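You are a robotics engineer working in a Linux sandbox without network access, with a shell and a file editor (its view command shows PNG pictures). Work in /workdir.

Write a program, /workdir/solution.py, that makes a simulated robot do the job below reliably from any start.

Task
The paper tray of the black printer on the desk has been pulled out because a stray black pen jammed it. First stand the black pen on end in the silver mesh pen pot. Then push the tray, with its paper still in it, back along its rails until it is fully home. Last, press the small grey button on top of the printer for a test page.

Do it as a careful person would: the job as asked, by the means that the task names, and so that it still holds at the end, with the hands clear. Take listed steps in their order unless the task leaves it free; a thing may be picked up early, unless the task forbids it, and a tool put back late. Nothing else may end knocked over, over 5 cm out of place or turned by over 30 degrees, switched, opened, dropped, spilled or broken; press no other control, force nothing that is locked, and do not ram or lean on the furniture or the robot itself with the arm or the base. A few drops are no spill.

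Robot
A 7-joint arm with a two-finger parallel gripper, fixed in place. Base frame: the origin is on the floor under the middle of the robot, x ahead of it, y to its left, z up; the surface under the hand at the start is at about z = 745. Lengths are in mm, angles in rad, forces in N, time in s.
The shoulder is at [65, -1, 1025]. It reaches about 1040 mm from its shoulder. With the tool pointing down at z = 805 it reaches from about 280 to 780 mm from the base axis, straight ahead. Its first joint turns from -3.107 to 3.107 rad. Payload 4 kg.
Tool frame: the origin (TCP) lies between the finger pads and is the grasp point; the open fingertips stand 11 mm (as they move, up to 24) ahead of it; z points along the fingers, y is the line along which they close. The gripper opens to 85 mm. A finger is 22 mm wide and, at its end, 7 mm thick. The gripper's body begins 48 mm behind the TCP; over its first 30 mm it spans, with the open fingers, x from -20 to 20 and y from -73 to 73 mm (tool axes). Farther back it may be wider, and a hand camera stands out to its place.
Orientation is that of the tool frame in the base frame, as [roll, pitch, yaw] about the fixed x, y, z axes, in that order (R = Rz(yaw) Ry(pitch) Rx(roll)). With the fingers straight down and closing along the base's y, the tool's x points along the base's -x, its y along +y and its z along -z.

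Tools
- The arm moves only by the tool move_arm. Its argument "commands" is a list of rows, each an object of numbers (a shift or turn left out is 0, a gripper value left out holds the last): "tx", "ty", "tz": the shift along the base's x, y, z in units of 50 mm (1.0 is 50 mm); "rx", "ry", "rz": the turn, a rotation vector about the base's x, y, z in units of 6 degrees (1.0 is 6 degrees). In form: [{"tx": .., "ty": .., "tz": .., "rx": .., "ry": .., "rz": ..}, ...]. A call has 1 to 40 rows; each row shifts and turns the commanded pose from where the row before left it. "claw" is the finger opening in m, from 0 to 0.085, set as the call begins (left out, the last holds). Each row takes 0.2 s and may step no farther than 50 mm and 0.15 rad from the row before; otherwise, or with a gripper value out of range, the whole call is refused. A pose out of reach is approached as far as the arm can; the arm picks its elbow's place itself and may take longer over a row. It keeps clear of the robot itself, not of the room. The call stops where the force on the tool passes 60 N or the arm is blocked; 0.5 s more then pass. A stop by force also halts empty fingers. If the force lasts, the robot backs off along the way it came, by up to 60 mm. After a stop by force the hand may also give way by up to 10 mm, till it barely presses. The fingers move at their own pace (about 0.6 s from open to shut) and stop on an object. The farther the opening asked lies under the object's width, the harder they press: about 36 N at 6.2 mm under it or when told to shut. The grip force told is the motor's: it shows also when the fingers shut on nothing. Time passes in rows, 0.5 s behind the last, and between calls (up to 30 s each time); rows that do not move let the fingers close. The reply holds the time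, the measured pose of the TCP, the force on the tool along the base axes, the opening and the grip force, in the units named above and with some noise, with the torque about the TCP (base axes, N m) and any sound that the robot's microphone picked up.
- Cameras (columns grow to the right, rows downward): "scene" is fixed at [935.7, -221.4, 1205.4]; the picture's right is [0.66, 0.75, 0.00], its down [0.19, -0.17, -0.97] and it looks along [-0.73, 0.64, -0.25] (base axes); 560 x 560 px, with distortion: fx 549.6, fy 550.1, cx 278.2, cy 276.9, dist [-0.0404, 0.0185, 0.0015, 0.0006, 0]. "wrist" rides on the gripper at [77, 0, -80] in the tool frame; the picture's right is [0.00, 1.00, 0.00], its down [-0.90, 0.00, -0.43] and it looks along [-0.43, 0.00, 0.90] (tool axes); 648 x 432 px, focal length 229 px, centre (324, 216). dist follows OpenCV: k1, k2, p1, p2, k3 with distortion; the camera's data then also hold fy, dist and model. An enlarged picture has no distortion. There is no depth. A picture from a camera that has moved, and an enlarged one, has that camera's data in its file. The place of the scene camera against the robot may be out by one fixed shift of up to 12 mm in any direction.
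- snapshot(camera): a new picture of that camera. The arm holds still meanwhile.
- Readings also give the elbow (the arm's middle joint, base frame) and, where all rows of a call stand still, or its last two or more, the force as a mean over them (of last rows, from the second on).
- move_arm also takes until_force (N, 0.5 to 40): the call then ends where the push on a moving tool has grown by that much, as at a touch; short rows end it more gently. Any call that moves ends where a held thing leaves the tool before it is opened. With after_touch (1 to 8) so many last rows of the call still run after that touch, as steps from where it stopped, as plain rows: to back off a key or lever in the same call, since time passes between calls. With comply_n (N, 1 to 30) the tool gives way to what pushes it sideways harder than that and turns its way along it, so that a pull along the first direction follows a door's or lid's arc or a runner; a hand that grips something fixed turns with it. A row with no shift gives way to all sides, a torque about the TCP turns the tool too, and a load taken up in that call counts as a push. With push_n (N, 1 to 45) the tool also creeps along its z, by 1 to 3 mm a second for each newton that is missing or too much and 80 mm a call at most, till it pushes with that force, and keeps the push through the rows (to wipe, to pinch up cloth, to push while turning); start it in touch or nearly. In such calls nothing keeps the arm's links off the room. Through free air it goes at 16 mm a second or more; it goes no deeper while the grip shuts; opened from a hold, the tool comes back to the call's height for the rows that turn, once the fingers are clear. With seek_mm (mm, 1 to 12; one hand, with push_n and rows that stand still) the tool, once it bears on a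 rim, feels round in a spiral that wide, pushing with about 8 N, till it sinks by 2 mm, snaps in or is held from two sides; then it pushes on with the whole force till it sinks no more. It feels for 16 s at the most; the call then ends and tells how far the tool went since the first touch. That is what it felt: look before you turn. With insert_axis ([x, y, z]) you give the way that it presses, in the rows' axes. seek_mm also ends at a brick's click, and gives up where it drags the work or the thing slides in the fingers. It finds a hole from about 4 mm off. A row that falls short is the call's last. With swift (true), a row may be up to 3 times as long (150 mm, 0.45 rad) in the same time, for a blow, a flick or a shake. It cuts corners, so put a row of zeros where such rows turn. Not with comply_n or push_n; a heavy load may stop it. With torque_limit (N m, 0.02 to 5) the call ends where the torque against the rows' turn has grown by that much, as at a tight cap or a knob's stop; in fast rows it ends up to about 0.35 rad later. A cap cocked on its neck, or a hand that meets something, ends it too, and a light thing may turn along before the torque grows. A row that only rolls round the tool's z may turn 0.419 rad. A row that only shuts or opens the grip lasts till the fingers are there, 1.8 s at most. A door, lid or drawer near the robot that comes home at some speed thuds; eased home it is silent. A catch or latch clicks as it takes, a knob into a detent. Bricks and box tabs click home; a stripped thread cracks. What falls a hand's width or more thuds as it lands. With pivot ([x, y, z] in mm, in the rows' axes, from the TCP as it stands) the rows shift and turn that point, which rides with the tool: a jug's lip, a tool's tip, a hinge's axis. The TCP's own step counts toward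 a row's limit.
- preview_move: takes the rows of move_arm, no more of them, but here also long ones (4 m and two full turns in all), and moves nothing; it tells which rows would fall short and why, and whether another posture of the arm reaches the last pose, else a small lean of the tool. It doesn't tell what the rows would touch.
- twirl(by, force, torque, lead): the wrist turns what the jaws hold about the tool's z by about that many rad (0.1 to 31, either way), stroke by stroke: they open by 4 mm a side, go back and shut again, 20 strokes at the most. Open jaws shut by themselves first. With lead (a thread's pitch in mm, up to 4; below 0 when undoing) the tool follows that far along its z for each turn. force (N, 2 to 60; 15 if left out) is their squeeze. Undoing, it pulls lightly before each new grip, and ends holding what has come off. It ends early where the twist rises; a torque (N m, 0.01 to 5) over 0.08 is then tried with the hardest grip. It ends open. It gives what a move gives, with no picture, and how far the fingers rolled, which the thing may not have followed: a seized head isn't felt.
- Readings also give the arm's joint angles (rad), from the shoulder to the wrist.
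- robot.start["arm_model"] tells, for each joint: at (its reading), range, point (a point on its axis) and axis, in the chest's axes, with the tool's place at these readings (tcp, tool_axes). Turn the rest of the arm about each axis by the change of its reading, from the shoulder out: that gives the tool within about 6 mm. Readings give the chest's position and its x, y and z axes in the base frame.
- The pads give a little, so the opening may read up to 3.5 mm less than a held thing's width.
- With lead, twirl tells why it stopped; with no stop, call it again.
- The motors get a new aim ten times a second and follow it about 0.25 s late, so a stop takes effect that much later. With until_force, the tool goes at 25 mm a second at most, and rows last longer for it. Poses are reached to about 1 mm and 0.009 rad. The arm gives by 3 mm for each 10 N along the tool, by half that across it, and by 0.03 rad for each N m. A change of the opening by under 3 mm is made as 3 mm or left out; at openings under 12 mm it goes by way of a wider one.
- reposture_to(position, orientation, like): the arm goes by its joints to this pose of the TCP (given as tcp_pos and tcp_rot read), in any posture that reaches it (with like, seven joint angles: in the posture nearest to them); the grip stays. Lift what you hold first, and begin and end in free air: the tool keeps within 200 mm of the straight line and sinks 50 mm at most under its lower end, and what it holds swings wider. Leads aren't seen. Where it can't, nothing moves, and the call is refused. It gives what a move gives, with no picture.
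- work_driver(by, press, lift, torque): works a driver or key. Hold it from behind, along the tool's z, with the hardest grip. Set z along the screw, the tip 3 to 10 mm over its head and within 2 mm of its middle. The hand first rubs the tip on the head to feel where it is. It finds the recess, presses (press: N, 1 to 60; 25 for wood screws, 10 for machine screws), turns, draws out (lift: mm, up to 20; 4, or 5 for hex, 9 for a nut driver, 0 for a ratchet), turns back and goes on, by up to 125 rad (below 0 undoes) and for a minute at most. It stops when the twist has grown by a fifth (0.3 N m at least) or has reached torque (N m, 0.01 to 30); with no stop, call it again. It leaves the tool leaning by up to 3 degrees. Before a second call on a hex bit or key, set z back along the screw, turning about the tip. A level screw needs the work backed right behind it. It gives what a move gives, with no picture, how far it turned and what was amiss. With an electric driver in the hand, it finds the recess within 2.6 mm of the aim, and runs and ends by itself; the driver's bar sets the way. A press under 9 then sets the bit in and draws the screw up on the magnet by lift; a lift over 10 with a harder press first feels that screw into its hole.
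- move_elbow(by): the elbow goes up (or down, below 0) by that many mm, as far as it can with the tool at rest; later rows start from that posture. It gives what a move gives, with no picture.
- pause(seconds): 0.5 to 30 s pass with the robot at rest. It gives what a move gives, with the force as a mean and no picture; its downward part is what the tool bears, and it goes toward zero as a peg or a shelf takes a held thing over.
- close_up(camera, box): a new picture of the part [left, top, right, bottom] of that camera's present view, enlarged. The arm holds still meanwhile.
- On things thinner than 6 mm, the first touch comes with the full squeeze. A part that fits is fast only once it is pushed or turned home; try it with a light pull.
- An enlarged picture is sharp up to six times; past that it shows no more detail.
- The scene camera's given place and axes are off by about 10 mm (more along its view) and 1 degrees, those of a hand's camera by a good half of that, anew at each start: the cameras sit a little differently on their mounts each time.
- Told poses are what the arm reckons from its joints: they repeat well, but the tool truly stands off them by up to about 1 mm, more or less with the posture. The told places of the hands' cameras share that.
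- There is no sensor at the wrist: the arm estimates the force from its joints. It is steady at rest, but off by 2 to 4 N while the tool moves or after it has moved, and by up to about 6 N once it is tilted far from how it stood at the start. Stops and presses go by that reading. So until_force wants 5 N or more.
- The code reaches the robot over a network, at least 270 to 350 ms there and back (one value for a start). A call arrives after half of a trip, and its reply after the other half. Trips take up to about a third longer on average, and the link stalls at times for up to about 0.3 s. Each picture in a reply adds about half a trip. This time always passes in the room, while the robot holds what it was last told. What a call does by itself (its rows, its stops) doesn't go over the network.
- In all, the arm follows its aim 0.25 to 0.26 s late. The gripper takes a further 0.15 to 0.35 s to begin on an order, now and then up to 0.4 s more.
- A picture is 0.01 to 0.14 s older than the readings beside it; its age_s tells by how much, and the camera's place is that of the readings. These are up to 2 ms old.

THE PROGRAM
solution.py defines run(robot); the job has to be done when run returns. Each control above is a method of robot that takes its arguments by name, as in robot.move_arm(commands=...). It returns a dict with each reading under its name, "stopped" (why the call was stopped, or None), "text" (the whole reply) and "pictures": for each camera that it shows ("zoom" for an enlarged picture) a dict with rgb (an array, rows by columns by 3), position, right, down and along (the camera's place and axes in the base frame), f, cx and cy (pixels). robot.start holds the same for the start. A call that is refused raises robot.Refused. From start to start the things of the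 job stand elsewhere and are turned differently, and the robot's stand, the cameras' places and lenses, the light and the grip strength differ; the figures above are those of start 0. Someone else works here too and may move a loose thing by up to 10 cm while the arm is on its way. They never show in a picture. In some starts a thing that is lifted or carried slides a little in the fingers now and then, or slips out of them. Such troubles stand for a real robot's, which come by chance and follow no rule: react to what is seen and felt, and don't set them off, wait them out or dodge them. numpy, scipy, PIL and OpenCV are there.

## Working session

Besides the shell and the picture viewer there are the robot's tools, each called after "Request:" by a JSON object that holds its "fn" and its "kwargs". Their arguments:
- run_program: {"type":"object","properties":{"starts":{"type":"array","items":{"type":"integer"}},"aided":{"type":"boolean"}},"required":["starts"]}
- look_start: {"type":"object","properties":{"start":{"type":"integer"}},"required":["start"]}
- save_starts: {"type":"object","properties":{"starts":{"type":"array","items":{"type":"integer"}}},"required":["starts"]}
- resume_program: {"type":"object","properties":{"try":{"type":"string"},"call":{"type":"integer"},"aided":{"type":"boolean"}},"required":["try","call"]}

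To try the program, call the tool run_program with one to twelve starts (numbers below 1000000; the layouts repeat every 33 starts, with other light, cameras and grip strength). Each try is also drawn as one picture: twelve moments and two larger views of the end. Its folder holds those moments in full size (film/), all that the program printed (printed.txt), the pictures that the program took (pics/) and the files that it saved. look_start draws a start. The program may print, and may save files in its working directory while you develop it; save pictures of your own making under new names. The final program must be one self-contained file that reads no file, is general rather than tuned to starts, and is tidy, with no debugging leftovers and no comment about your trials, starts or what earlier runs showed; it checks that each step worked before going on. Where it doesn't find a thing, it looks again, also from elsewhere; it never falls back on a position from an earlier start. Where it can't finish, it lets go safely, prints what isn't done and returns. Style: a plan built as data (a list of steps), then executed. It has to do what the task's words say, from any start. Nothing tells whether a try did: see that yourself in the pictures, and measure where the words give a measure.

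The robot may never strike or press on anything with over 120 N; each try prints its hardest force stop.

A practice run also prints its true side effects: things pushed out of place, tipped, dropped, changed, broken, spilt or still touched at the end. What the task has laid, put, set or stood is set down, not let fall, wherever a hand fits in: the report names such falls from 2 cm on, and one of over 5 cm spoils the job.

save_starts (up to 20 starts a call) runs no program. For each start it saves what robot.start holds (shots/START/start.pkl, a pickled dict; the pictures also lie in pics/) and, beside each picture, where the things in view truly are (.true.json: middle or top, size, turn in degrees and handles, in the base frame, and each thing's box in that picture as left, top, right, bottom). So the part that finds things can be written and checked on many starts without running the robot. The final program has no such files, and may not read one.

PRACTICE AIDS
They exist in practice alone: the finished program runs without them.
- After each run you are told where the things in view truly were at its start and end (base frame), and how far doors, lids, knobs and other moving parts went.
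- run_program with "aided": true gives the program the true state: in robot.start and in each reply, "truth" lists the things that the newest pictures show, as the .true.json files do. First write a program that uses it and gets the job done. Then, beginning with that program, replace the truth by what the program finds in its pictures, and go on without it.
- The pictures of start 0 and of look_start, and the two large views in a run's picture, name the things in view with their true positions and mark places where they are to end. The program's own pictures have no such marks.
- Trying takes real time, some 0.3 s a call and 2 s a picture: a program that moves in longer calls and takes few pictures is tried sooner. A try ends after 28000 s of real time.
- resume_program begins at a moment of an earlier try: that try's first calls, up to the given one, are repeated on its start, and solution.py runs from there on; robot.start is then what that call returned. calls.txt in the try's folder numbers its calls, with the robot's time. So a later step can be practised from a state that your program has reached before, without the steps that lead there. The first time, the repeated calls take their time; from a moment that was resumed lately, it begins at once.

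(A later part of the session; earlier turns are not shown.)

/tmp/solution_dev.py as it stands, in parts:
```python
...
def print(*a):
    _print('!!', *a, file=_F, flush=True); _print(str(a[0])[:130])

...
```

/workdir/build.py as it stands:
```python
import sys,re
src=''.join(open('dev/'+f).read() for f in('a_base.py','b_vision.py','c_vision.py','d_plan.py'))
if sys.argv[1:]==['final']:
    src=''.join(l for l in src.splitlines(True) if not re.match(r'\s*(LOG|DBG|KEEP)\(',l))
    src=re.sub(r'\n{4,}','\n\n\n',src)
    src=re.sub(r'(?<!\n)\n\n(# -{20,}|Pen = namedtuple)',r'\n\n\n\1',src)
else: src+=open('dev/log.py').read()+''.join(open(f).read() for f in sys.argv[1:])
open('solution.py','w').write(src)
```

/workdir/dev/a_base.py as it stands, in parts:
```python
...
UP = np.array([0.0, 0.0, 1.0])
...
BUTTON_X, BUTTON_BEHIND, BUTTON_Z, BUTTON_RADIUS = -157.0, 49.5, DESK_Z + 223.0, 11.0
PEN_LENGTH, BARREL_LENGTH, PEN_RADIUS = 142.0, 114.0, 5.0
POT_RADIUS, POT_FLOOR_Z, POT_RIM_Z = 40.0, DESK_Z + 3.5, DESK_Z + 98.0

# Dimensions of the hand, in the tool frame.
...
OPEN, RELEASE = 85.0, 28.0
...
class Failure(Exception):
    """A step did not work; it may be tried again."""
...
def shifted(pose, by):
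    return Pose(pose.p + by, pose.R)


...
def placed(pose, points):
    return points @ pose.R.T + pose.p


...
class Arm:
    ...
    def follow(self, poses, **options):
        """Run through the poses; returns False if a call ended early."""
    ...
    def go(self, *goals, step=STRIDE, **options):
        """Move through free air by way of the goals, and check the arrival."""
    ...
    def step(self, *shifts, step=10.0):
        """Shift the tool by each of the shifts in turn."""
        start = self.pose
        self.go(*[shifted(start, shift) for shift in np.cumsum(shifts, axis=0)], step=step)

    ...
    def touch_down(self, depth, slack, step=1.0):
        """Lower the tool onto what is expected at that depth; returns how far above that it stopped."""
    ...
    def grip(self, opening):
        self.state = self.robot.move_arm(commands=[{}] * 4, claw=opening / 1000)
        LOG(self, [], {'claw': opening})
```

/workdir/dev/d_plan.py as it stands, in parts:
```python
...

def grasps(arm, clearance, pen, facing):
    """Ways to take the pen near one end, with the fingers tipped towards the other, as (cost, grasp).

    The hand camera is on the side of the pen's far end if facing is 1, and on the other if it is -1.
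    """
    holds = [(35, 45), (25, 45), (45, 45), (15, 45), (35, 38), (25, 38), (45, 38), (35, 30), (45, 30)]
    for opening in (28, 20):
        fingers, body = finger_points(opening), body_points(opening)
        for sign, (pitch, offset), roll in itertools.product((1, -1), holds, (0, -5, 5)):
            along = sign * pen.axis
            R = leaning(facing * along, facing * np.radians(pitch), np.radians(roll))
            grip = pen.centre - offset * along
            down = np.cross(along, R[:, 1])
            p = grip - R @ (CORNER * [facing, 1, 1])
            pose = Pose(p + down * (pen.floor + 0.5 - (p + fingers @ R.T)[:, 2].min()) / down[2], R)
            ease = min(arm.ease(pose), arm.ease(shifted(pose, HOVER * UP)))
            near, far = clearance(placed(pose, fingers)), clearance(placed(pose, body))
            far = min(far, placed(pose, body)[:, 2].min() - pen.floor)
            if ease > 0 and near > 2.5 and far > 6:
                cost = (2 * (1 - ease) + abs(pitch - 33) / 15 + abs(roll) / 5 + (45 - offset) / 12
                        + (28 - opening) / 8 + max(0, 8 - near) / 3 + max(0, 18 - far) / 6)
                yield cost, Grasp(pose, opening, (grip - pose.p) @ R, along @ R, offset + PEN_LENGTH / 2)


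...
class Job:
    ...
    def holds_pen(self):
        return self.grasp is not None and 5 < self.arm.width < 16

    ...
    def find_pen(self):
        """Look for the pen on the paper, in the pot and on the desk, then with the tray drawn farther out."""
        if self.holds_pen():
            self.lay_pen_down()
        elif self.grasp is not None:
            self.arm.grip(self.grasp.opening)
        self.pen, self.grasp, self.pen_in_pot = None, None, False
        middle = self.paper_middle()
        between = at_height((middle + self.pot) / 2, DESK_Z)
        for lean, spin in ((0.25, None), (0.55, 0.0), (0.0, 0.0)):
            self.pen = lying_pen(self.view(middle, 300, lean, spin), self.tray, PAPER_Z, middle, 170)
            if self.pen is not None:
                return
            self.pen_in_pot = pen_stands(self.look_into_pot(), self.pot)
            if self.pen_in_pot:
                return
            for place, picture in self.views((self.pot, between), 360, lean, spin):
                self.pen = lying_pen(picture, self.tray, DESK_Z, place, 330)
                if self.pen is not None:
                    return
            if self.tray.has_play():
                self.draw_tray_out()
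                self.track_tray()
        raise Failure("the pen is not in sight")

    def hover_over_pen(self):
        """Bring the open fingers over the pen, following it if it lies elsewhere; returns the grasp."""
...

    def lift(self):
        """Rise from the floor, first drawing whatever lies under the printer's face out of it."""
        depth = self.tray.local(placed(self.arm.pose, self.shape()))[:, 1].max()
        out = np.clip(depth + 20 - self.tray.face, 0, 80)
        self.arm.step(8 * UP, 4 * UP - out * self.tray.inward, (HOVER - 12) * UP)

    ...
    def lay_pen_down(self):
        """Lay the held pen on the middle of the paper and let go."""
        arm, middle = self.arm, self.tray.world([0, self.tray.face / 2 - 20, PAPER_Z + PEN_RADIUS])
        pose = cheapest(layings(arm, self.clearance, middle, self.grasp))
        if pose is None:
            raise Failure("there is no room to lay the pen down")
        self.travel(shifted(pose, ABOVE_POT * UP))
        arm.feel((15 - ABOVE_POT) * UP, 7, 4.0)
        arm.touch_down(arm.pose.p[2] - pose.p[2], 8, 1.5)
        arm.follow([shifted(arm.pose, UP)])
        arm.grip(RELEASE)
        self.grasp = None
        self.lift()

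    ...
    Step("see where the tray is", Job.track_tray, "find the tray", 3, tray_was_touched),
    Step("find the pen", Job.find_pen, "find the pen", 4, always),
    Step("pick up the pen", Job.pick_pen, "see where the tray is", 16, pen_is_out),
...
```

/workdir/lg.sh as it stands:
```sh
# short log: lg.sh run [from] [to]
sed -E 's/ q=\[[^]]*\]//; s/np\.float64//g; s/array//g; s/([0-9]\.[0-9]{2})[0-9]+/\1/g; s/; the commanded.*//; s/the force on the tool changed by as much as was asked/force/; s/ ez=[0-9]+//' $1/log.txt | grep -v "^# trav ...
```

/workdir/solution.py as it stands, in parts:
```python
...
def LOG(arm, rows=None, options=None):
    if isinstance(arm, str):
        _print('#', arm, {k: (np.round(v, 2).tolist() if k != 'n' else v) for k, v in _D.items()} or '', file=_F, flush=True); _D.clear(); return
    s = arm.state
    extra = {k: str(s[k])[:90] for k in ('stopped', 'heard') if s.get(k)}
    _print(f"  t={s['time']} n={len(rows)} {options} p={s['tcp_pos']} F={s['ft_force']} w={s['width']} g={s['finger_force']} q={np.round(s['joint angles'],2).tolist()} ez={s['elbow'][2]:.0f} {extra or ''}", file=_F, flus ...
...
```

Request:
{"fn": "run_program", "kwargs": {"starts": [1035,1083,1200,1203,1206,1209,1212,1215,1218,1223,1226,1229], "aided": true}}

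```text
start 1035: the program ran to its end; ended at 192 s after 92 calls; force stops 0; side effects: none; picture: runs/039_start1035/film.png
truly, at the start (base frame, mm): pen middle [447.0, 517.0, 787.0], turned -40.0 degrees; pen pot middle [400.0, 200.0, 794.0], turned 90.0 degrees; laser printer paper tray middle [440.0, 571.0, 774.0], slid to 220.0 (shut 0.0, open 246.0); laser printer print button middle [283.0, 725.0, 964.0], slid to -0.0 (shut 0.0, open 3.0); computer power button middle [-32.0, 767.0, 1055.0], slid to -0.0 (shut 0.0, open 3.0); mobile phone middle [-45.0, 342.0, 751.0], turned 90.0 degrees; invoice middle [0.0, 420.0, 746.0], turned 170.0 degrees
truly, at the end (base frame, mm): pen middle [388.0, 223.0, 819.0], turned -54.0 degrees; pen pot middle [400.0, 200.0, 794.0], turned 90.0 degrees; laser printer paper tray middle [440.0, 791.0, 774.0], slid to 0.0 (shut 0.0, open 246.0); laser printer print button middle [283.0, 725.0, 964.0], slid to -0.0 (shut 0.0, open 3.0); tape dispenser middle [150.0, 610.0, 781.0], turned 170.0 degrees; computer power button middle [-32.0, 767.0, 1055.0], slid to -0.0 (shut 0.0, open 3.0); invoice middle [0.0, 420.0, 746.0], turned 170.0 degrees
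truly, parts that move: laser printer paper tray slides from 0 (shut) to 246 (open) mm: 220 at the start, -0 to 220.1 on the way, 0 at the end; laser printer print button slides from 0 (shut) to 3 (open) mm: -0 at the start, -0 to 3 on the way, -0 at the end; computer power button slides from 0 (shut) to 3 (open) mm: -0 at the start, -0 to -0 on the way, -0 at the end; stapler arm turns from 0 (shut) to 9 (open) degrees: -0 at the start, -0 to -0 on the way, -0 at the end
Could not carry the pen to the pot: the arm stopped in row 12: the held thing left the tool.
Could not pick up the pen: the fingers missed the pen.
The job is done.

start 1083: the program ran to its end; ended at 252 s after 111 calls; force stops 0; side effects: none; picture: runs/039_start1083/film.png
truly, at the start (base frame, mm): pen middle [429.0, 609.0, 787.0], turned -26.0 degrees; pen pot middle [400.0, 200.0, 794.0], turned 90.0 degrees; laser printer paper tray middle [440.0, 571.0, 774.0], slid to 220.0 (shut 0.0, open 246.0); laser printer print button middle [283.0, 725.0, 964.0], slid to -0.0 (shut 0.0, open 3.0); computer power button middle [-32.0, 767.0, 1055.0], slid to -0.0 (shut 0.0, open 3.0); mobile phone middle [-45.0, 342.0, 751.0], turned 90.0 degrees; invoice middle [0.0, 420.0, 746.0], turned 170.0 degrees
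truly, at the end (base frame, mm): pen middle [417.0, 181.0, 819.0], turned -52.0 degrees; pen pot middle [400.0, 200.0, 794.0], turned 90.0 degrees; laser printer paper tray middle [440.0, 791.0, 774.0], slid to 0.0 (shut 0.0, open 246.0); laser printer print button middle [283.0, 725.0, 964.0], slid to -0.0 (shut 0.0, open 3.0); tape dispenser middle [150.0, 610.0, 781.0], turned 170.0 degrees; computer power button middle [-32.0, 767.0, 1055.0], slid to -0.0 (shut 0.0, open 3.0); invoice middle [0.0, 420.0, 746.0], turned 170.0 degrees
truly, parts that move: laser printer paper tray slides from 0 (shut) to 246 (open) mm: 220 at the start, -0 to 243.5 on the way, 0 at the end; laser printer print button slides from 0 (shut) to 3 (open) mm: -0 at the start, -0 to 3 on the way, -0 at the end; computer power button slides from 0 (shut) to 3 (open) mm: -0 at the start, -0 to -0 on the way, -0 at the end; stapler arm turns from 0 (shut) to 9 (open) degrees: -0 at the start, -0 to -0 on the way, -0 at the end
Could not pick up the pen: the fingers missed the pen.
Could not pick up the pen: the pen had to be freed first.
Could not pick up the pen: the pen had to be freed first.
The job is done.

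start 1200: the program ran to its end; ended at 382 s after 189 calls; force stops 0; side effects: none; picture: runs/039_start1200/film.png
truly, at the start (base frame, mm): pen middle [447.0, 517.0, 787.0], turned -40.0 degrees; pen pot middle [400.0, 200.0, 794.0], turned 90.0 degrees; laser printer paper tray middle [440.0, 571.0, 774.0], slid to 220.0 (shut 0.0, open 246.0); laser printer print button middle [283.0, 725.0, 964.0], slid to -0.0 (shut 0.0, open 3.0)
truly, at the end (base frame, mm): pen middle [389.0, 224.0, 819.0], turned -65.0 degrees; pen pot middle [400.0, 200.0, 794.0], turned 90.0 degrees; laser printer paper tray middle [440.0, 791.0, 774.0], slid to 0.0 (shut 0.0, open 246.0); laser printer print button middle [283.0, 725.0, 964.0], slid to -0.0 (shut 0.0, open 3.0); tape dispenser middle [150.0, 610.0, 781.0], turned 170.0 degrees; computer power button middle [-32.0, 767.0, 1055.0], slid to -0.0 (shut 0.0, open 3.0); invoice middle [0.0, 420.0, 746.0], turned 170.0 degrees
truly, parts that move: laser printer paper tray slides from 0 (shut) to 246 (open) mm: 220 at the start, -0 to 220 on the way, 0 at the end; laser printer print button slides from 0 (shut) to 3 (open) mm: -0 at the start, -0 to 3 on the way, -0 at the end; stapler arm turns from 0 (shut) to 9 (open) degrees: -0 at the start, -0 to -0 on the way, -0 at the end; computer power button slides from 0 (shut) to 3 (open) mm: -0 at the start, -0 to -0 on the way, -0 at the end
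Could not pick up the pen: the arm stopped in row 6: the held thing left the tool.
Could not carry the pen to the pot: the pen is not held as it was grasped.
Could not find the pen: the arm stopped in row 19: the held thing left the tool.
Could not pick up the pen: the pen had to be freed first.
Could not carry the pen to the pot: the arm stopped in row 8: the held thing left the tool.
Could not carry the pen to the pot: the arm stopped in row 13: the held thing left the tool.
Could not carry the pen to the pot: the pen is not held as it was grasped.
Could not find the pen: the arm stopped in row 14: the held thing left the tool.
Could not pick up the pen: the pen had to be freed first.
Could not carry the pen to the pot: the pen has shifted in the fingers.
Could not find the pen: the arm stopped in row 14: the held thing left the tool.
The job is done.

start 1203: the program ran to its end; ended at 146 s after 68 calls; force stops 0; side effects: none; picture: runs/039_start1203/film.png
truly, at the start (base frame, mm): pen middle [465.0, 584.0, 787.0], turned -128.0 degrees; pen pot middle [400.0, 250.0, 794.0], turned 90.0 degrees; laser printer paper tray middle [440.0, 621.0, 774.0], slid to 220.0 (shut 0.0, open 246.0); laser printer print button middle [283.0, 775.0, 964.0], slid to -0.0 (shut 0.0, open 3.0); price list middle [425.0, -125.0, 750.0], turned 95.0 degrees
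truly, at the end (base frame, mm): pen middle [401.0, 279.0, 818.0], turned 90.0 degrees; pen pot middle [400.0, 252.0, 794.0], turned 90.0 degrees; laser printer paper tray middle [440.0, 841.0, 774.0], slid to 0.0 (shut 0.0, open 246.0); laser printer print button middle [283.0, 775.0, 964.0], slid to -0.0 (shut 0.0, open 3.0); tape dispenser middle [150.0, 660.0, 781.0], turned 170.0 degrees; invoice middle [0.0, 470.0, 746.0], turned 170.0 degrees; computer power button middle [-32.0, 817.0, 1055.0], slid to -0.0 (shut 0.0, open 3.0); mobile phone middle [-45.0, 392.0, 751.0], turned 90.0 degrees
truly, parts that move: laser printer paper tray slides from 0 (shut) to 246 (open) mm: 220 at the start, -0 to 220 on the way, 0 at the end; laser printer print button slides from 0 (shut) to 3 (open) mm: -0 at the start, -0 to 3 on the way, -0 at the end; stapler arm turns from 0 (shut) to 9 (open) degrees: -0 at the start, -0 to -0 on the way, -0 at the end; computer power button slides from 0 (shut) to 3 (open) mm: -0 at the start, -0 to -0 on the way, -0 at the end
Could not stand the pen on the pot's floor: the pen did not reach the pot's floor.
Could not carry the pen to the pot: the pen is not held as it was grasped.
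The job is done.

start 1206: the program ran to its end; ended at 204 s after 95 calls; force stops 0; side effects: none; picture: runs/039_start1206/film.png
truly, at the start (base frame, mm): pen middle [688.0, -440.0, 787.0], turned -122.0 degrees; pen pot middle [250.0, -400.0, 794.0], turned 0.0 degrees; laser printer paper tray middle [621.0, -440.0, 774.0], slid to 220.0 (shut 0.0, open 246.0); laser printer print button middle [775.0, -283.0, 964.0], slid to -0.0 (shut 0.0, open 3.0)
truly, at the end (base frame, mm): pen middle [223.0, -411.0, 819.0], turned -166.0 degrees; pen pot middle [250.0, -400.0, 794.0], turned 0.0 degrees; laser printer paper tray middle [841.0, -440.0, 774.0], slid to 0.0 (shut 0.0, open 246.0); laser printer print button middle [775.0, -283.0, 964.0], slid to -0.0 (shut 0.0, open 3.0); computer power button middle [817.0, 32.0, 1055.0], slid to -0.0 (shut 0.0, open 3.0); tape dispenser middle [660.0, -150.0, 781.0], turned 80.0 degrees; invoice middle [470.0, 0.0, 746.0], turned 80.0 degrees; mobile phone middle [392.0, 45.0, 751.0], turned 0.0 degrees
truly, parts that move: laser printer paper tray slides from 0 (shut) to 246 (open) mm: 220 at the start, -0 to 230 on the way, 0 at the end; laser printer print button slides from 0 (shut) to 3 (open) mm: -0 at the start, -0 to 3 on the way, -0 at the end; stapler arm turns from 0 (shut) to 9 (open) degrees: -0 at the start, -0 to -0 on the way, -0 at the end; computer power button slides from 0 (shut) to 3 (open) mm: -0 at the start, -0 to -0 on the way, -0 at the end
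Could not pick up the pen: the pen had to be freed first.
Could not pick up the pen: the pen had to be freed first.
The job is done.

start 1209: the program ran to its end; ended at 154 s after 69 calls; force stops 0; side effects: none; picture: runs/039_start1209/film.png
truly, at the start (base frame, mm): pen middle [640.0, -360.0, 787.0], turned 54.0 degrees; pen pot middle [250.0, -350.0, 794.0], turned 0.0 degrees; laser printer paper tray middle [621.0, -390.0, 774.0], slid to 220.0 (shut 0.0, open 246.0); laser printer print button middle [775.0, -233.0, 964.0], slid to -0.0 (shut 0.0, open 3.0); mobile phone middle [392.0, 95.0, 751.0], turned 0.0 degrees; invoice middle [470.0, 50.0, 746.0], turned 80.0 degrees
truly, at the end (base frame, mm): pen middle [233.0, -368.0, 819.0], turned 44.0 degrees; pen pot middle [250.0, -350.0, 794.0], turned 0.0 degrees; laser printer paper tray middle [841.0, -390.0, 774.0], slid to 0.0 (shut 0.0, open 246.0); laser printer print button middle [775.0, -233.0, 964.0], slid to -0.0 (shut 0.0, open 3.0); tape dispenser middle [660.0, -100.0, 781.0], turned 80.0 degrees; computer power button middle [817.0, 82.0, 1055.0], slid to -0.0 (shut 0.0, open 3.0); invoice middle [470.0, 50.0, 746.0], turned 80.0 degrees; stapler arm middle [800.0, -79.0, 786.0], turned to -0.0 degrees (shut 0.0, open 9.0)
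truly, parts that move: laser printer paper tray slides from 0 (shut) to 246 (open) mm: 220 at the start, -0 to 220 on the way, 0 at the end; laser printer print button slides from 0 (shut) to 3 (open) mm: -0 at the start, -0 to 3 on the way, -0 at the end; stapler arm turns from 0 (shut) to 9 (open) degrees: -0 at the start, -0 to -0 on the way, -0 at the end; computer power button slides from 0 (shut) to 3 (open) mm: -0 at the start, -0 to -0 on the way, -0 at the end
The job is done.

start 1212: the program ran to its end; ended at 193 s after 91 calls; force stops 0; side effects: none; picture: runs/039_start1212/film.png
truly, at the start (base frame, mm): pen middle [382.0, 687.0, 787.0], turned 15.0 degrees; pen pot middle [350.0, 250.0, 794.0], turned 90.0 degrees; laser printer paper tray middle [390.0, 621.0, 774.0], slid to 220.0 (shut 0.0, open 246.0); laser printer print button middle [233.0, 775.0, 964.0], slid to -0.0 (shut 0.0, open 3.0); mobile phone middle [-95.0, 392.0, 751.0], turned 90.0 degrees; invoice middle [-50.0, 470.0, 746.0], turned 170.0 degrees
truly, at the end (base frame, mm): pen middle [335.0, 272.0, 818.0], turned -74.0 degrees; pen pot middle [350.0, 250.0, 794.0], turned 90.0 degrees; laser printer paper tray middle [390.0, 841.0, 774.0], slid to 0.0 (shut 0.0, open 246.0); laser printer print button middle [233.0, 775.0, 964.0], slid to -0.0 (shut 0.0, open 3.0); tape dispenser middle [100.0, 660.0, 781.0], turned 170.0 degrees; invoice middle [-50.0, 470.0, 746.0], turned 170.0 degrees; computer power button middle [-82.0, 817.0, 1055.0], slid to -0.0 (shut 0.0, open 3.0)
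truly, parts that move: laser printer paper tray slides from 0 (shut) to 246 (open) mm: 220 at the start, -0 to 220.3 on the way, 0 at the end; laser printer print button slides from 0 (shut) to 3 (open) mm: -0 at the start, -0 to 3 on the way, -0 at the end; stapler arm turns from 0 (shut) to 9 (open) degrees: -0 at the start, -0 to -0 on the way, -0 at the end; computer power button slides from 0 (shut) to 3 (open) mm: -0 at the start, -0 to -0 on the way, -0 at the end
Could not pick up the pen: the pen had to be freed first.
Could not pick up the pen: the pen had to be freed first.
The job is done.

start 1215: the program ran to its end; ended at 143 s after 66 calls; force stops 0; side effects: none; picture: runs/039_start1215/film.png
truly, at the start (base frame, mm): pen middle [429.0, 609.0, 787.0], turned -26.0 degrees; pen pot middle [400.0, 200.0, 794.0], turned 90.0 degrees; laser printer paper tray middle [440.0, 571.0, 774.0], slid to 220.0 (shut 0.0, open 246.0); laser printer print button middle [283.0, 725.0, 964.0], slid to -0.0 (shut 0.0, open 3.0)
truly, at the end (base frame, mm): pen middle [409.0, 176.0, 819.0], turned -65.0 degrees; pen pot middle [400.0, 200.0, 794.0], turned 90.0 degrees; laser printer paper tray middle [440.0, 791.0, 774.0], slid to 0.0 (shut 0.0, open 246.0); laser printer print button middle [283.0, 725.0, 964.0], slid to -0.0 (shut 0.0, open 3.0); tape dispenser middle [150.0, 610.0, 781.0], turned 170.0 degrees; computer power button middle [-32.0, 767.0, 1055.0], slid to -0.0 (shut 0.0, open 3.0); invoice middle [0.0, 420.0, 746.0], turned 170.0 degrees
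truly, parts that move: laser printer paper tray slides from 0 (shut) to 246 (open) mm: 220 at the start, -0 to 220 on the way, 0 at the end; laser printer print button slides from 0 (shut) to 3 (open) mm: -0 at the start, -0 to 3 on the way, -0 at the end; stapler arm turns from 0 (shut) to 9 (open) degrees: -0 at the start, -0 to -0 on the way, -0 at the end; computer power button slides from 0 (shut) to 3 (open) mm: -0 at the start, -0 to -0 on the way, -0 at the end
The job is done.

start 1218: the program ran to its end; ended at 142 s after 66 calls; force stops 0; side effects: none; picture: runs/039_start1218/film.png
truly, at the start (base frame, mm): pen middle [502.0, 552.0, 787.0], turned 85.0 degrees; pen pot middle [400.0, 200.0, 794.0], turned 90.0 degrees; laser printer paper tray middle [440.0, 571.0, 774.0], slid to 220.0 (shut 0.0, open 246.0); laser printer print button middle [283.0, 725.0, 964.0], slid to -0.0 (shut 0.0, open 3.0)
truly, at the end (base frame, mm): pen middle [413.0, 179.0, 817.0], turned 122.0 degrees; pen pot middle [400.0, 200.0, 794.0], turned 90.0 degrees; laser printer paper tray middle [440.0, 791.0, 774.0], slid to 0.0 (shut 0.0, open 246.0); laser printer print button middle [283.0, 725.0, 964.0], slid to -0.0 (shut 0.0, open 3.0); tape dispenser middle [150.0, 610.0, 781.0], turned 170.0 degrees; computer power button middle [-32.0, 767.0, 1055.0], slid to -0.0 (shut 0.0, open 3.0); invoice middle [0.0, 420.0, 746.0], turned 170.0 degrees
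truly, parts that move: laser printer paper tray slides from 0 (shut) to 246 (open) mm: 220 at the start, -0 to 220 on the way, 0 at the end; laser printer print button slides from 0 (shut) to 3 (open) mm: -0 at the start, -0 to 3 on the way, -0 at the end; stapler arm turns from 0 (shut) to 9 (open) degrees: -0 at the start, -0 to -0 on the way, -0 at the end; computer power button slides from 0 (shut) to 3 (open) mm: -0 at the start, -0 to -0 on the way, -0 at the end
The job is done.

start 1223: the program ran to its end; ended at 145 s after 66 calls; force stops 0; side effects: none; picture: runs/039_start1223/film.png
truly, at the start (base frame, mm): pen middle [385.0, 541.0, 787.0], turned -58.0 degrees; pen pot middle [350.0, 200.0, 794.0], turned 90.0 degrees; laser printer paper tray middle [390.0, 571.0, 774.0], slid to 220.0 (shut 0.0, open 246.0); laser printer print button middle [233.0, 725.0, 964.0], slid to -0.0 (shut 0.0, open 3.0)
truly, at the end (base frame, mm): pen middle [360.0, 177.0, 818.0], turned -67.0 degrees; pen pot middle [350.0, 200.0, 794.0], turned 90.0 degrees; laser printer paper tray middle [390.0, 791.0, 774.0], slid to 0.0 (shut 0.0, open 246.0); laser printer print button middle [233.0, 725.0, 964.0], slid to -0.0 (shut 0.0, open 3.0); tape dispenser middle [100.0, 610.0, 781.0], turned 170.0 degrees; computer power button middle [-82.0, 767.0, 1055.0], slid to -0.0 (shut 0.0, open 3.0); invoice middle [-50.0, 420.0, 746.0], turned 170.0 degrees
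truly, parts that move: laser printer paper tray slides from 0 (shut) to 246 (open) mm: 220 at the start, -0 to 220 on the way, 0 at the end; laser printer print button slides from 0 (shut) to 3 (open) mm: -0 at the start, -0 to 3 on the way, -0 at the end; stapler arm turns from 0 (shut) to 9 (open) degrees: -0 at the start, -0 to -0 on the way, -0 at the end; computer power button slides from 0 (shut) to 3 (open) mm: -0 at the start, -0 to -0 on the way, -0 at the end
The job is done.

start 1226: the program ran to its end; ended at 144 s after 65 calls; force stops 0; side effects: none; picture: runs/039_start1226/film.png
truly, at the start (base frame, mm): pen middle [580.0, -360.0, 787.0], turned -3.0 degrees; pen pot middle [200.0, -350.0, 794.0], turned 0.0 degrees; laser printer paper tray middle [571.0, -390.0, 774.0], slid to 220.0 (shut 0.0, open 246.0); laser printer print button middle [725.0, -233.0, 964.0], slid to -0.0 (shut 0.0, open 3.0)
truly, at the end (base frame, mm): pen middle [179.0, -363.0, 818.0], turned 29.0 degrees; pen pot middle [200.0, -350.0, 794.0], turned 0.0 degrees; laser printer paper tray middle [791.0, -390.0, 774.0], slid to 0.0 (shut 0.0, open 246.0); laser printer print button middle [725.0, -233.0, 964.0], slid to -0.0 (shut 0.0, open 3.0); computer power button middle [767.0, 82.0, 1055.0], slid to -0.0 (shut 0.0, open 3.0); tape dispenser middle [610.0, -100.0, 781.0], turned 80.0 degrees; stapler arm middle [750.0, -79.0, 786.0], turned to -0.0 degrees (shut 0.0, open 9.0); invoice middle [420.0, 50.0, 746.0], turned 80.0 degrees
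truly, parts that move: laser printer paper tray slides from 0 (shut) to 246 (open) mm: 220 at the start, -0 to 220 on the way, 0 at the end; laser printer print button slides from 0 (shut) to 3 (open) mm: -0 at the start, -0 to 3 on the way, -0 at the end; stapler arm turns from 0 (shut) to 9 (open) degrees: -0 at the start, -0 to -0 on the way, -0 at the end; computer power button slides from 0 (shut) to 3 (open) mm: -0 at the start, -0 to -0 on the way, -0 at the end
The job is done.

start 1229: the program ran to its end; ended at 141 s after 66 calls; force stops 0; side effects: none; picture: runs/039_start1229/film.png
truly, at the start (base frame, mm): pen middle [611.0, -369.0, 787.0], turned -8.0 degrees; pen pot middle [200.0, -350.0, 794.0], turned 0.0 degrees; laser printer paper tray middle [571.0, -390.0, 774.0], slid to 220.0 (shut 0.0, open 246.0); laser printer print button middle [725.0, -233.0, 964.0], slid to -0.0 (shut 0.0, open 3.0); computer power button middle [767.0, 82.0, 1055.0], slid to -0.0 (shut 0.0, open 3.0); invoice middle [420.0, 50.0, 746.0], turned 80.0 degrees; mobile phone middle [342.0, 95.0, 751.0], turned 0.0 degrees; computer mouse middle [590.0, 250.0, 764.0], turned -70.0 degrees; tape dispenser middle [610.0, -100.0, 781.0], turned 80.0 degrees
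truly, at the end (base frame, mm): pen middle [176.0, -357.0, 818.0], turned 23.0 degrees; pen pot middle [200.0, -350.0, 794.0], turned 0.0 degrees; laser printer paper tray middle [791.0, -390.0, 774.0], slid to 0.0 (shut 0.0, open 246.0); laser printer print button middle [725.0, -233.0, 964.0], slid to -0.0 (shut 0.0, open 3.0); computer power button middle [767.0, 82.0, 1055.0], slid to -0.0 (shut 0.0, open 3.0); tape dispenser middle [610.0, -100.0, 781.0], turned 80.0 degrees; stapler arm middle [750.0, -79.0, 786.0], turned to -0.0 degrees (shut 0.0, open 9.0); invoice middle [420.0, 50.0, 746.0], turned 80.0 degrees
truly, parts that move: laser printer paper tray slides from 0 (shut) to 246 (open) mm: 220 at the start, -0 to 220 on the way, 0 at the end; laser printer print button slides from 0 (shut) to 3 (open) mm: -0 at the start, -0 to 3 on the way, -0 at the end; computer power button slides from 0 (shut) to 3 (open) mm: -0 at the start, -0 to -0 on the way, -0 at the end; stapler arm turns from 0 (shut) to 9 (open) degrees: -0 at the start, -0 to -0 on the way, -0 at the end
The job is done.
```

```bash
cd /workdir && for r in 1200 1203; do echo "=== $r"; bash lg.sh runs/039_start$r "== pick up" "== push" | grep -E "^@.*(carry|lower|find_pen)|^!!|'claw': 0\}|left the|# left|# grasp|hold is|entered" | sed -E 's/ F=\[[^]]*\]//; s/ pot \[.*//' | cut -c1-150; done
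```

```text
=== 1200
# grasp open 28 along [0.91 0.   0.42] length 116.0 z [ 0.32 -0.27 -0.91] 
  t=65.3 n=0 {'claw': 0} p=[409.6, 547.5, 809.0] w=12.4 g=21.3 
  t=67.0 n=9 {} p=[410.1, 524.9, 833.4] w=0.0 g=17.2 {'stopped': 'stopped in row 6: the held thing left the tool
!! Could not pick up the pen: the arm stopped in row 6: the held thing left the tool.
@ 9 find_pen w=28.1 pen [453.0, 513.0, 787.0] -30.0 179
# grasp open 28 along [0.82 0.   0.57] length 116.0 z [ 0.49 -0.29 -0.82] 
  t=85.5 n=0 {'claw': 0} p=[406.6, 538.3, 808.9] w=12.0 g=21.0 
!! Could not carry the pen to the pot: the pen is not held as it was grasped.
  t=92.6 n=40 {} p=[421.3, 513.3, 893.0] w=0.0 g=16.7 {'stopped': 'stopped in row 19: the held thing left the tool
!! Could not find the pen: the arm stopped in row 19: the held thing left the tool.
@ 11 find_pen w=28.1 pen [473.0, 496.0, 786.0] 11.0 54
!! Could not pick up the pen: the pen had to be freed first.
@ 13 find_pen w=0.0 pen [464.0, 517.0, 787.0] 38.0 0
# grasp open 20 along [0.82 0.   0.57] length 101.0 z [ 0.49  0.3  -0.82] 
  t=143.3 n=0 {'claw': 0} p=[432.0, 495.4, 810.3] w=12.4 g=20.9 
  t=150.7 n=31 {} p=[429.8, 467.9, 888.0] w=0.0 g=17.4 {'stopped': 'stopped in row 8: the held thing left the tool
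!! Could not carry the pen to the pot: the arm stopped in row 8: the held thing left the tool.
@ 15 find_pen w=20.0 pen [460.0, 556.0, 787.0] -29.0 162
# grasp open 28 along [0.97 0.   0.26] length 116.0 z [ 0.22 -0.13 -0.97] 
  t=169.4 n=0 {'claw': 0} p=[420.2, 576.9, 808.5] w=12.8 g=21.2 
  t=175.5 n=30 {} p=[417.0, 457.7, 922.2] w=0.0 g=17.3 {'stopped': 'stopped in row 13: the held thing left the tool
!! Could not carry the pen to the pot: the arm stopped in row 13: the held thing left the tool.
@ 17 find_pen w=28.1 pen [411.0, 500.0, 787.0] -12.0 179
# grasp open 28 along [ 0.91 -0.    0.42] length 116.0 z [ 0.41 -0.09 -0.91] 
  t=194.6 n=0 {'claw': 0} p=[362.5, 507.9, 809.2] w=12.0 g=21.0 
!! Could not carry the pen to the pot: the pen is not held as it was grasped.
  t=200.6 n=15 {} p=[400.2, 530.7, 932.3] w=0.0 g=16.6 {'stopped': 'stopped in row 14: the held thing left the tool
!! Could not find the pen: the arm stopped in row 14: the held thing left the tool.
@ 19 find_pen w=28.1 pen [473.0, 503.0, 786.0] 26.0 54
!! Could not pick up the pen: the pen had to be freed first.
@ 21 find_pen w=0.0 pen [452.0, 535.0, 787.0] 45.0 179
# grasp open 28 along [0.97 0.   0.26] length 116.0 z [ 0.18  0.18 -0.97] 
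  t=247.8 n=0 {'claw': 0} p=[421.5, 502.8, 809.6] w=12.0 g=20.7 
!! Could not carry the pen to the pot: the pen has shifted in the fingers.
  t=262.1 n=29 {} p=[412.3, 373.1, 958.6] w=0.0 g=17.0 {'stopped': 'stopped in row 14: the held thing left the tool
!! Could not find the pen: the arm stopped in row 14: the held thing left the tool.
@ 23 find_pen w=28.1 pen [423.0, 409.0, 751.0] 5.0 36
# grasp open 28 along [ 0.82 -0.    0.57] length 116.0 z [ 0.57  0.12 -0.82] 
  t=293.5 n=0 {'claw': 0} p=[370.5, 403.2, 773.2] w=10.0 g=20.5 
@ 27 carry_pen w=10.0 pen [392.0, 222.0, 941.0] -67.0 83 inhand along 3.1 side -0.2 out 1.5 tilt exp 80
# hold is good, roomy True {'missing': 0, 'clear': 1.0, 'width': 8.5}
@ 28 lower_pen w=10.0 pen [391.0, 221.0, 895.0] -67.0 84 inhand along 3.3 side 1.1 out 1.0 tilt exp 80
# entered True
# left 4.6 
@ 29 <module>_lower_pen w=10.0 pen [392.0, 222.0, 819.0] -69.0 83 inhand along 4.0 side 0.9 out 0.6 tilt exp 80
=== 1203
# grasp open 28 along [ 0.97 -0.    0.26] length 116.0 z [ 0.16  0.21 -0.97] 
  t=51.2 n=0 {'claw': 0} p=[443.1, 554.8, 809.6] w=9.7 g=37.0 
@ 9 carry_pen w=9.7 pen [399.0, 268.0, 947.0] 98.0 80 inhand along -3.5 side -1.5 out 0.7 tilt exp 80
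# hold is good, roomy True {'missing': 0, 'clear': 0.49, 'width': 9.54}
@ 10 lower_pen w=9.7 pen [399.0, 269.0, 901.0] 98.0 80 inhand along -3.6 side -1.1 out 0.5 tilt exp 80
# entered True
  t=71.5 n=40 {'until_force': 5} p=[400.6, 253.2, 877.9] w=0.0 g=29.2 {'stopped': 'stopped in row 10: the held thing left the tool
# left -16.5 
@ 11 <module>_lower_pen w=0.0 pen [401.0, 279.0, 818.0] 90.0 80 inhand along -17.9 side -4.9 out 8.6 tilt exp 80
!! Could not stand the pen on the pot's floor: the pen did not reach the pot's floor.
!! Could not carry the pen to the pot: the pen is not held as it was grasped.
@ 12 find_pen w=27.9 pen [401.0, 279.0, 818.0] 90.0 80
```

```bash
cd /workdir && cat > holds.py <<'E'
import glob,re,collections,sys
rows=[]
for f in sorted(glob.glob('runs/0[1-9]*/log.txt')):
    if f[5:8]<(sys.argv[1] if len(sys.argv)>1 else '013'): continue
    L=open(f).read().splitlines(); gr=None
    for i,l in enumerate(L):
        m=re.match(r'# grasp open (\d+) along \[ *(\S+) +\S+ +(\S+) *\] length (\S+)',l)
        if m: gr=m.group(3)[:4],m.group(4)[:-2]
        if "{'claw': 0}" in l and 'n=0' in l:
            w=float(re.search(r' w=([\d.]+)',l).group(1)); g=float(re.search(r' g=([\d.]+)',l).group(1))
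            if w<5: continue
            out='?'
            for x in L[i+1:]:
                if '== let go' in x: out='ok'; break
                if 'left the tool' in x: out='lost'; break
                if x.startswith('!!'): out='shift' if ('shifted' in x or 'as it was' in x) else 'other'; break
            rows.append((w,g,gr,out,f[5:-8].replace('_start',':')))
for name,sel in (('barrel<9.8',lambda w:w<9.8),('9.8-10.5',lambda w:9.8<=w<10.5),('clip',lambda w:w>=10.5)):
    print(name,collections.Counter(r[3] for r in rows if sel(r[0])))
    print('   bad:',*[f'{r[0]}/{r[1]:.0f}N/{r[2][0]}/{r[2][1]}/{r[3]}/{r[4]}' for r in rows if sel(r[0]) and r[3] in('lost','shift')])
    print('   ok g:',*sorted(round(r[1]) for r in rows if sel(r[0]) and r[3]=='ok'))
E
python holds.py
```

```text
barrel<9.8 Counter({'ok': 16, 'lost': 7, 'other': 1})
   bad: 9.3/31N/0.71/116/lost/013:17 9.2/30N/0.42/116/lost/022:30 9.2/30N/0.42/116/lost/022:30 9.2/30N/0.42/116/lost/022:30 9.6/28N/0.26/116/lost/036:1104 9.2/27N/0.42/116/lost/036:34 9.7/37N/0.26/116/lost/039:1203
   ok g: 21 21 23 24 24 26 27 27 27 28 29 30 30 31 34 35
9.8-10.5 Counter({'ok': 6, 'lost': 3})
   bad: 10.1/35N/0.42/109/lost/018:22 10.0/41N/0.57/116/lost/021:24 10.1/32N/0.42/116/lost/039:1035
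   ok g: 20 22 31 35 35 41
clip Counter({'ok': 23, 'other': 5, 'lost': 5, 'shift': 4})
   bad: 12.0/35N/0.42/116/lost/015:12 12.0/34N/0.42/116/shift/018:12 12.2/27N/0.57/116/lost/028:7 12.4/21N/0.42/116/lost/039:1200 12.0/21N/0.57/116/shift/039:1200 12.4/21N/0.57/101/lost/039:1200 12.8/21N/0.26/116/lost/039:1200 12.0/21N/0.42/116/shift/039:1200 12.0/21N/0.26/116/shift/039:1200
   ok g: 21 22 23 28 29 29 30 31 31 31 32 32 32 32 34 35 36 36 40 42 42 42 44
```

```bash
cd /workdir && grep -n "def hover_over_pen" -A 26 dev/d_plan.py | cut -c1-150
```

```text
286:    def hover_over_pen(self):
287-        """Bring the open fingers over the pen, following it if it lies elsewhere; returns the grasp."""
288-        for _ in range(3):
289-            pen = self.pen
290-            LOG(f"pen {pen} local {self.tray.local(pen.centre).round()}")
291-            grasp = cheapest(grasps(self.arm, self.clearance, pen, 1))
292-            if grasp is None and pen.floor == DESK_Z:
293-                grasp = cheapest(grasps(self.arm, self.clearance, pen, -1))
294-            if grasp is None:
295-                self.free_pen()
296-                raise Failure("the pen had to be freed first")
297-            LOG(f"grasp open {grasp.opening} along {grasp.along.round(2)} length {grasp.length} z {grasp.pose.R[:, 2].round(2)}")
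298-            self.travel(shifted(grasp.pose, HOVER * UP), opening=grasp.opening)
299-            self.pen = seen = lying_pen(self.look(), self.tray, pen.floor, pen.centre, 150)
300-            LOG(f"seen {seen}")
301-            if seen is None:
302-                break
303-            side, grip = np.cross(pen.axis, UP), placed(grasp.pose, grasp.grip)
304-            off = (seen.centre + seen.axis * ((grip - seen.centre) @ seen.axis) - grip) @ side
305-            LOG(f"off {off:.1f} along {(seen.centre - pen.centre) @ pen.axis:.1f} turn {seen.axis @ side:.3f}")
306-            if abs(off) < 3 and abs(seen.axis @ side) < 0.08 and np.linalg.norm(seen.centre - pen.centre) < 8:
307-                return grasp._replace(pose=shifted(grasp.pose, off * side))
308-        raise Failure("the pen has moved")
309-
310-    def pick_pen(self):
311-        arm, grasp = self.arm, self.hover_over_pen()
312-        arm.go(shifted(grasp.pose, 14 * UP), step=15)
```

```bash
cd /workdir && python - <<'E'
p='dev/d_plan.py'; s=open(p).read()
def rep(a,b):
    global s
    assert s.count(a)==1,a
    s=s.replace(a,b)
rep('''    def hover_over_pen(self):
''','''    def hover_over_pen(self, clip):
''')
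rep("grasps(self.arm, self.clearance, pen, 1))","grasps(self.arm, self.clearance, pen, 1, clip))")
rep("grasps(self.arm, self.clearance, pen, -1))","grasps(self.arm, self.clearance, pen, -1, clip))")
rep("def grasps(arm, clearance, pen, facing):","def grasps(arm, clearance, pen, facing, clip):")
rep('''and on the other if it is -1.
    """''','''and on the other if it is -1.
    The end with the clip, if its place is known, costs more.
    """''')
rep('''                        + (28 - opening) / 8 + max(0, 8 - near) / 3 + max(0, 18 - far) / 6)
''','''                        + (28 - opening) / 8 + max(0, 8 - near) / 3 + max(0, 18 - far) / 6
                        + 3 * (clip is not None and (clip - pen.centre) @ along < 0))
''')
old=s[s.index("    def pick_pen(self):"):s.index("    def lift(self):")]
rep(old,'''    def close_on_pen(self, clip=None):
        """Shut the fingers on the pen where it lies."""
        arm, grasp = self.arm, self.hover_over_pen(clip)
        arm.go(shifted(grasp.pose, 14 * UP), step=15)
        above = arm.touch_down(14, 6)
        LOG(f"above {above:.1f}")
        if above < 3:
            arm.follow([shifted(arm.pose, 1.2 * UP)])
            arm.grip(0)
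            self.grasp, self.grip_width = grasp, arm.width

    def pick_pen(self):
        """Pick the pen up; by its other end if the fingers feel the clip, on which it tends to twist."""
        self.close_on_pen()
        if self.holds_pen() and self.grip_width > CLIP_WIDTH:
            clip = placed(self.arm.pose, self.grasp.grip)
            self.let_go(self.grasp.opening)
            self.lift()
            self.close_on_pen(clip)
        self.lift()
        if not self.holds_pen():
            raise Failure("the fingers missed the pen")

    def let_go(self, opening):
        self.arm.grip(opening)
        self.grasp = None

''')
rep('''        arm.grip(RELEASE)
        self.grasp = None
        self.lift()''','''        self.let_go(RELEASE)
        self.lift()''')
rep('''        arm.grip(RELEASE)
        self.grasp = None
        arm.step(''','''        self.let_go(RELEASE)
        arm.step(''')
rep('''            self.arm.grip(self.grasp.opening)
        self.pen, self.grasp, self.pen_in_pot = None, None, False''','''            self.let_go(self.grasp.opening)
        self.pen, self.pen_in_pot = None, False''')
rep('''Job.find_pen, "find the pen", 4, always)''','''Job.find_pen, "find the pen", 7, always)''')
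open(p,'w').write(s)
p='dev/a_base.py'; s=open(p).read()
rep('''PEN_LENGTH, BARREL_LENGTH, PEN_RADIUS = 142.0, 114.0, 5.0
''','''PEN_LENGTH, BARREL_LENGTH, PEN_RADIUS = 142.0, 114.0, 5.0
CLIP_WIDTH = 10.5  # a wider hold on the pen includes its clip
''')
open(p,'w').write(s)
E
python build.py final && python -m py_compile solution.py && awk 'length>120' solution.py; python build.py
```

```text
(no output)
```

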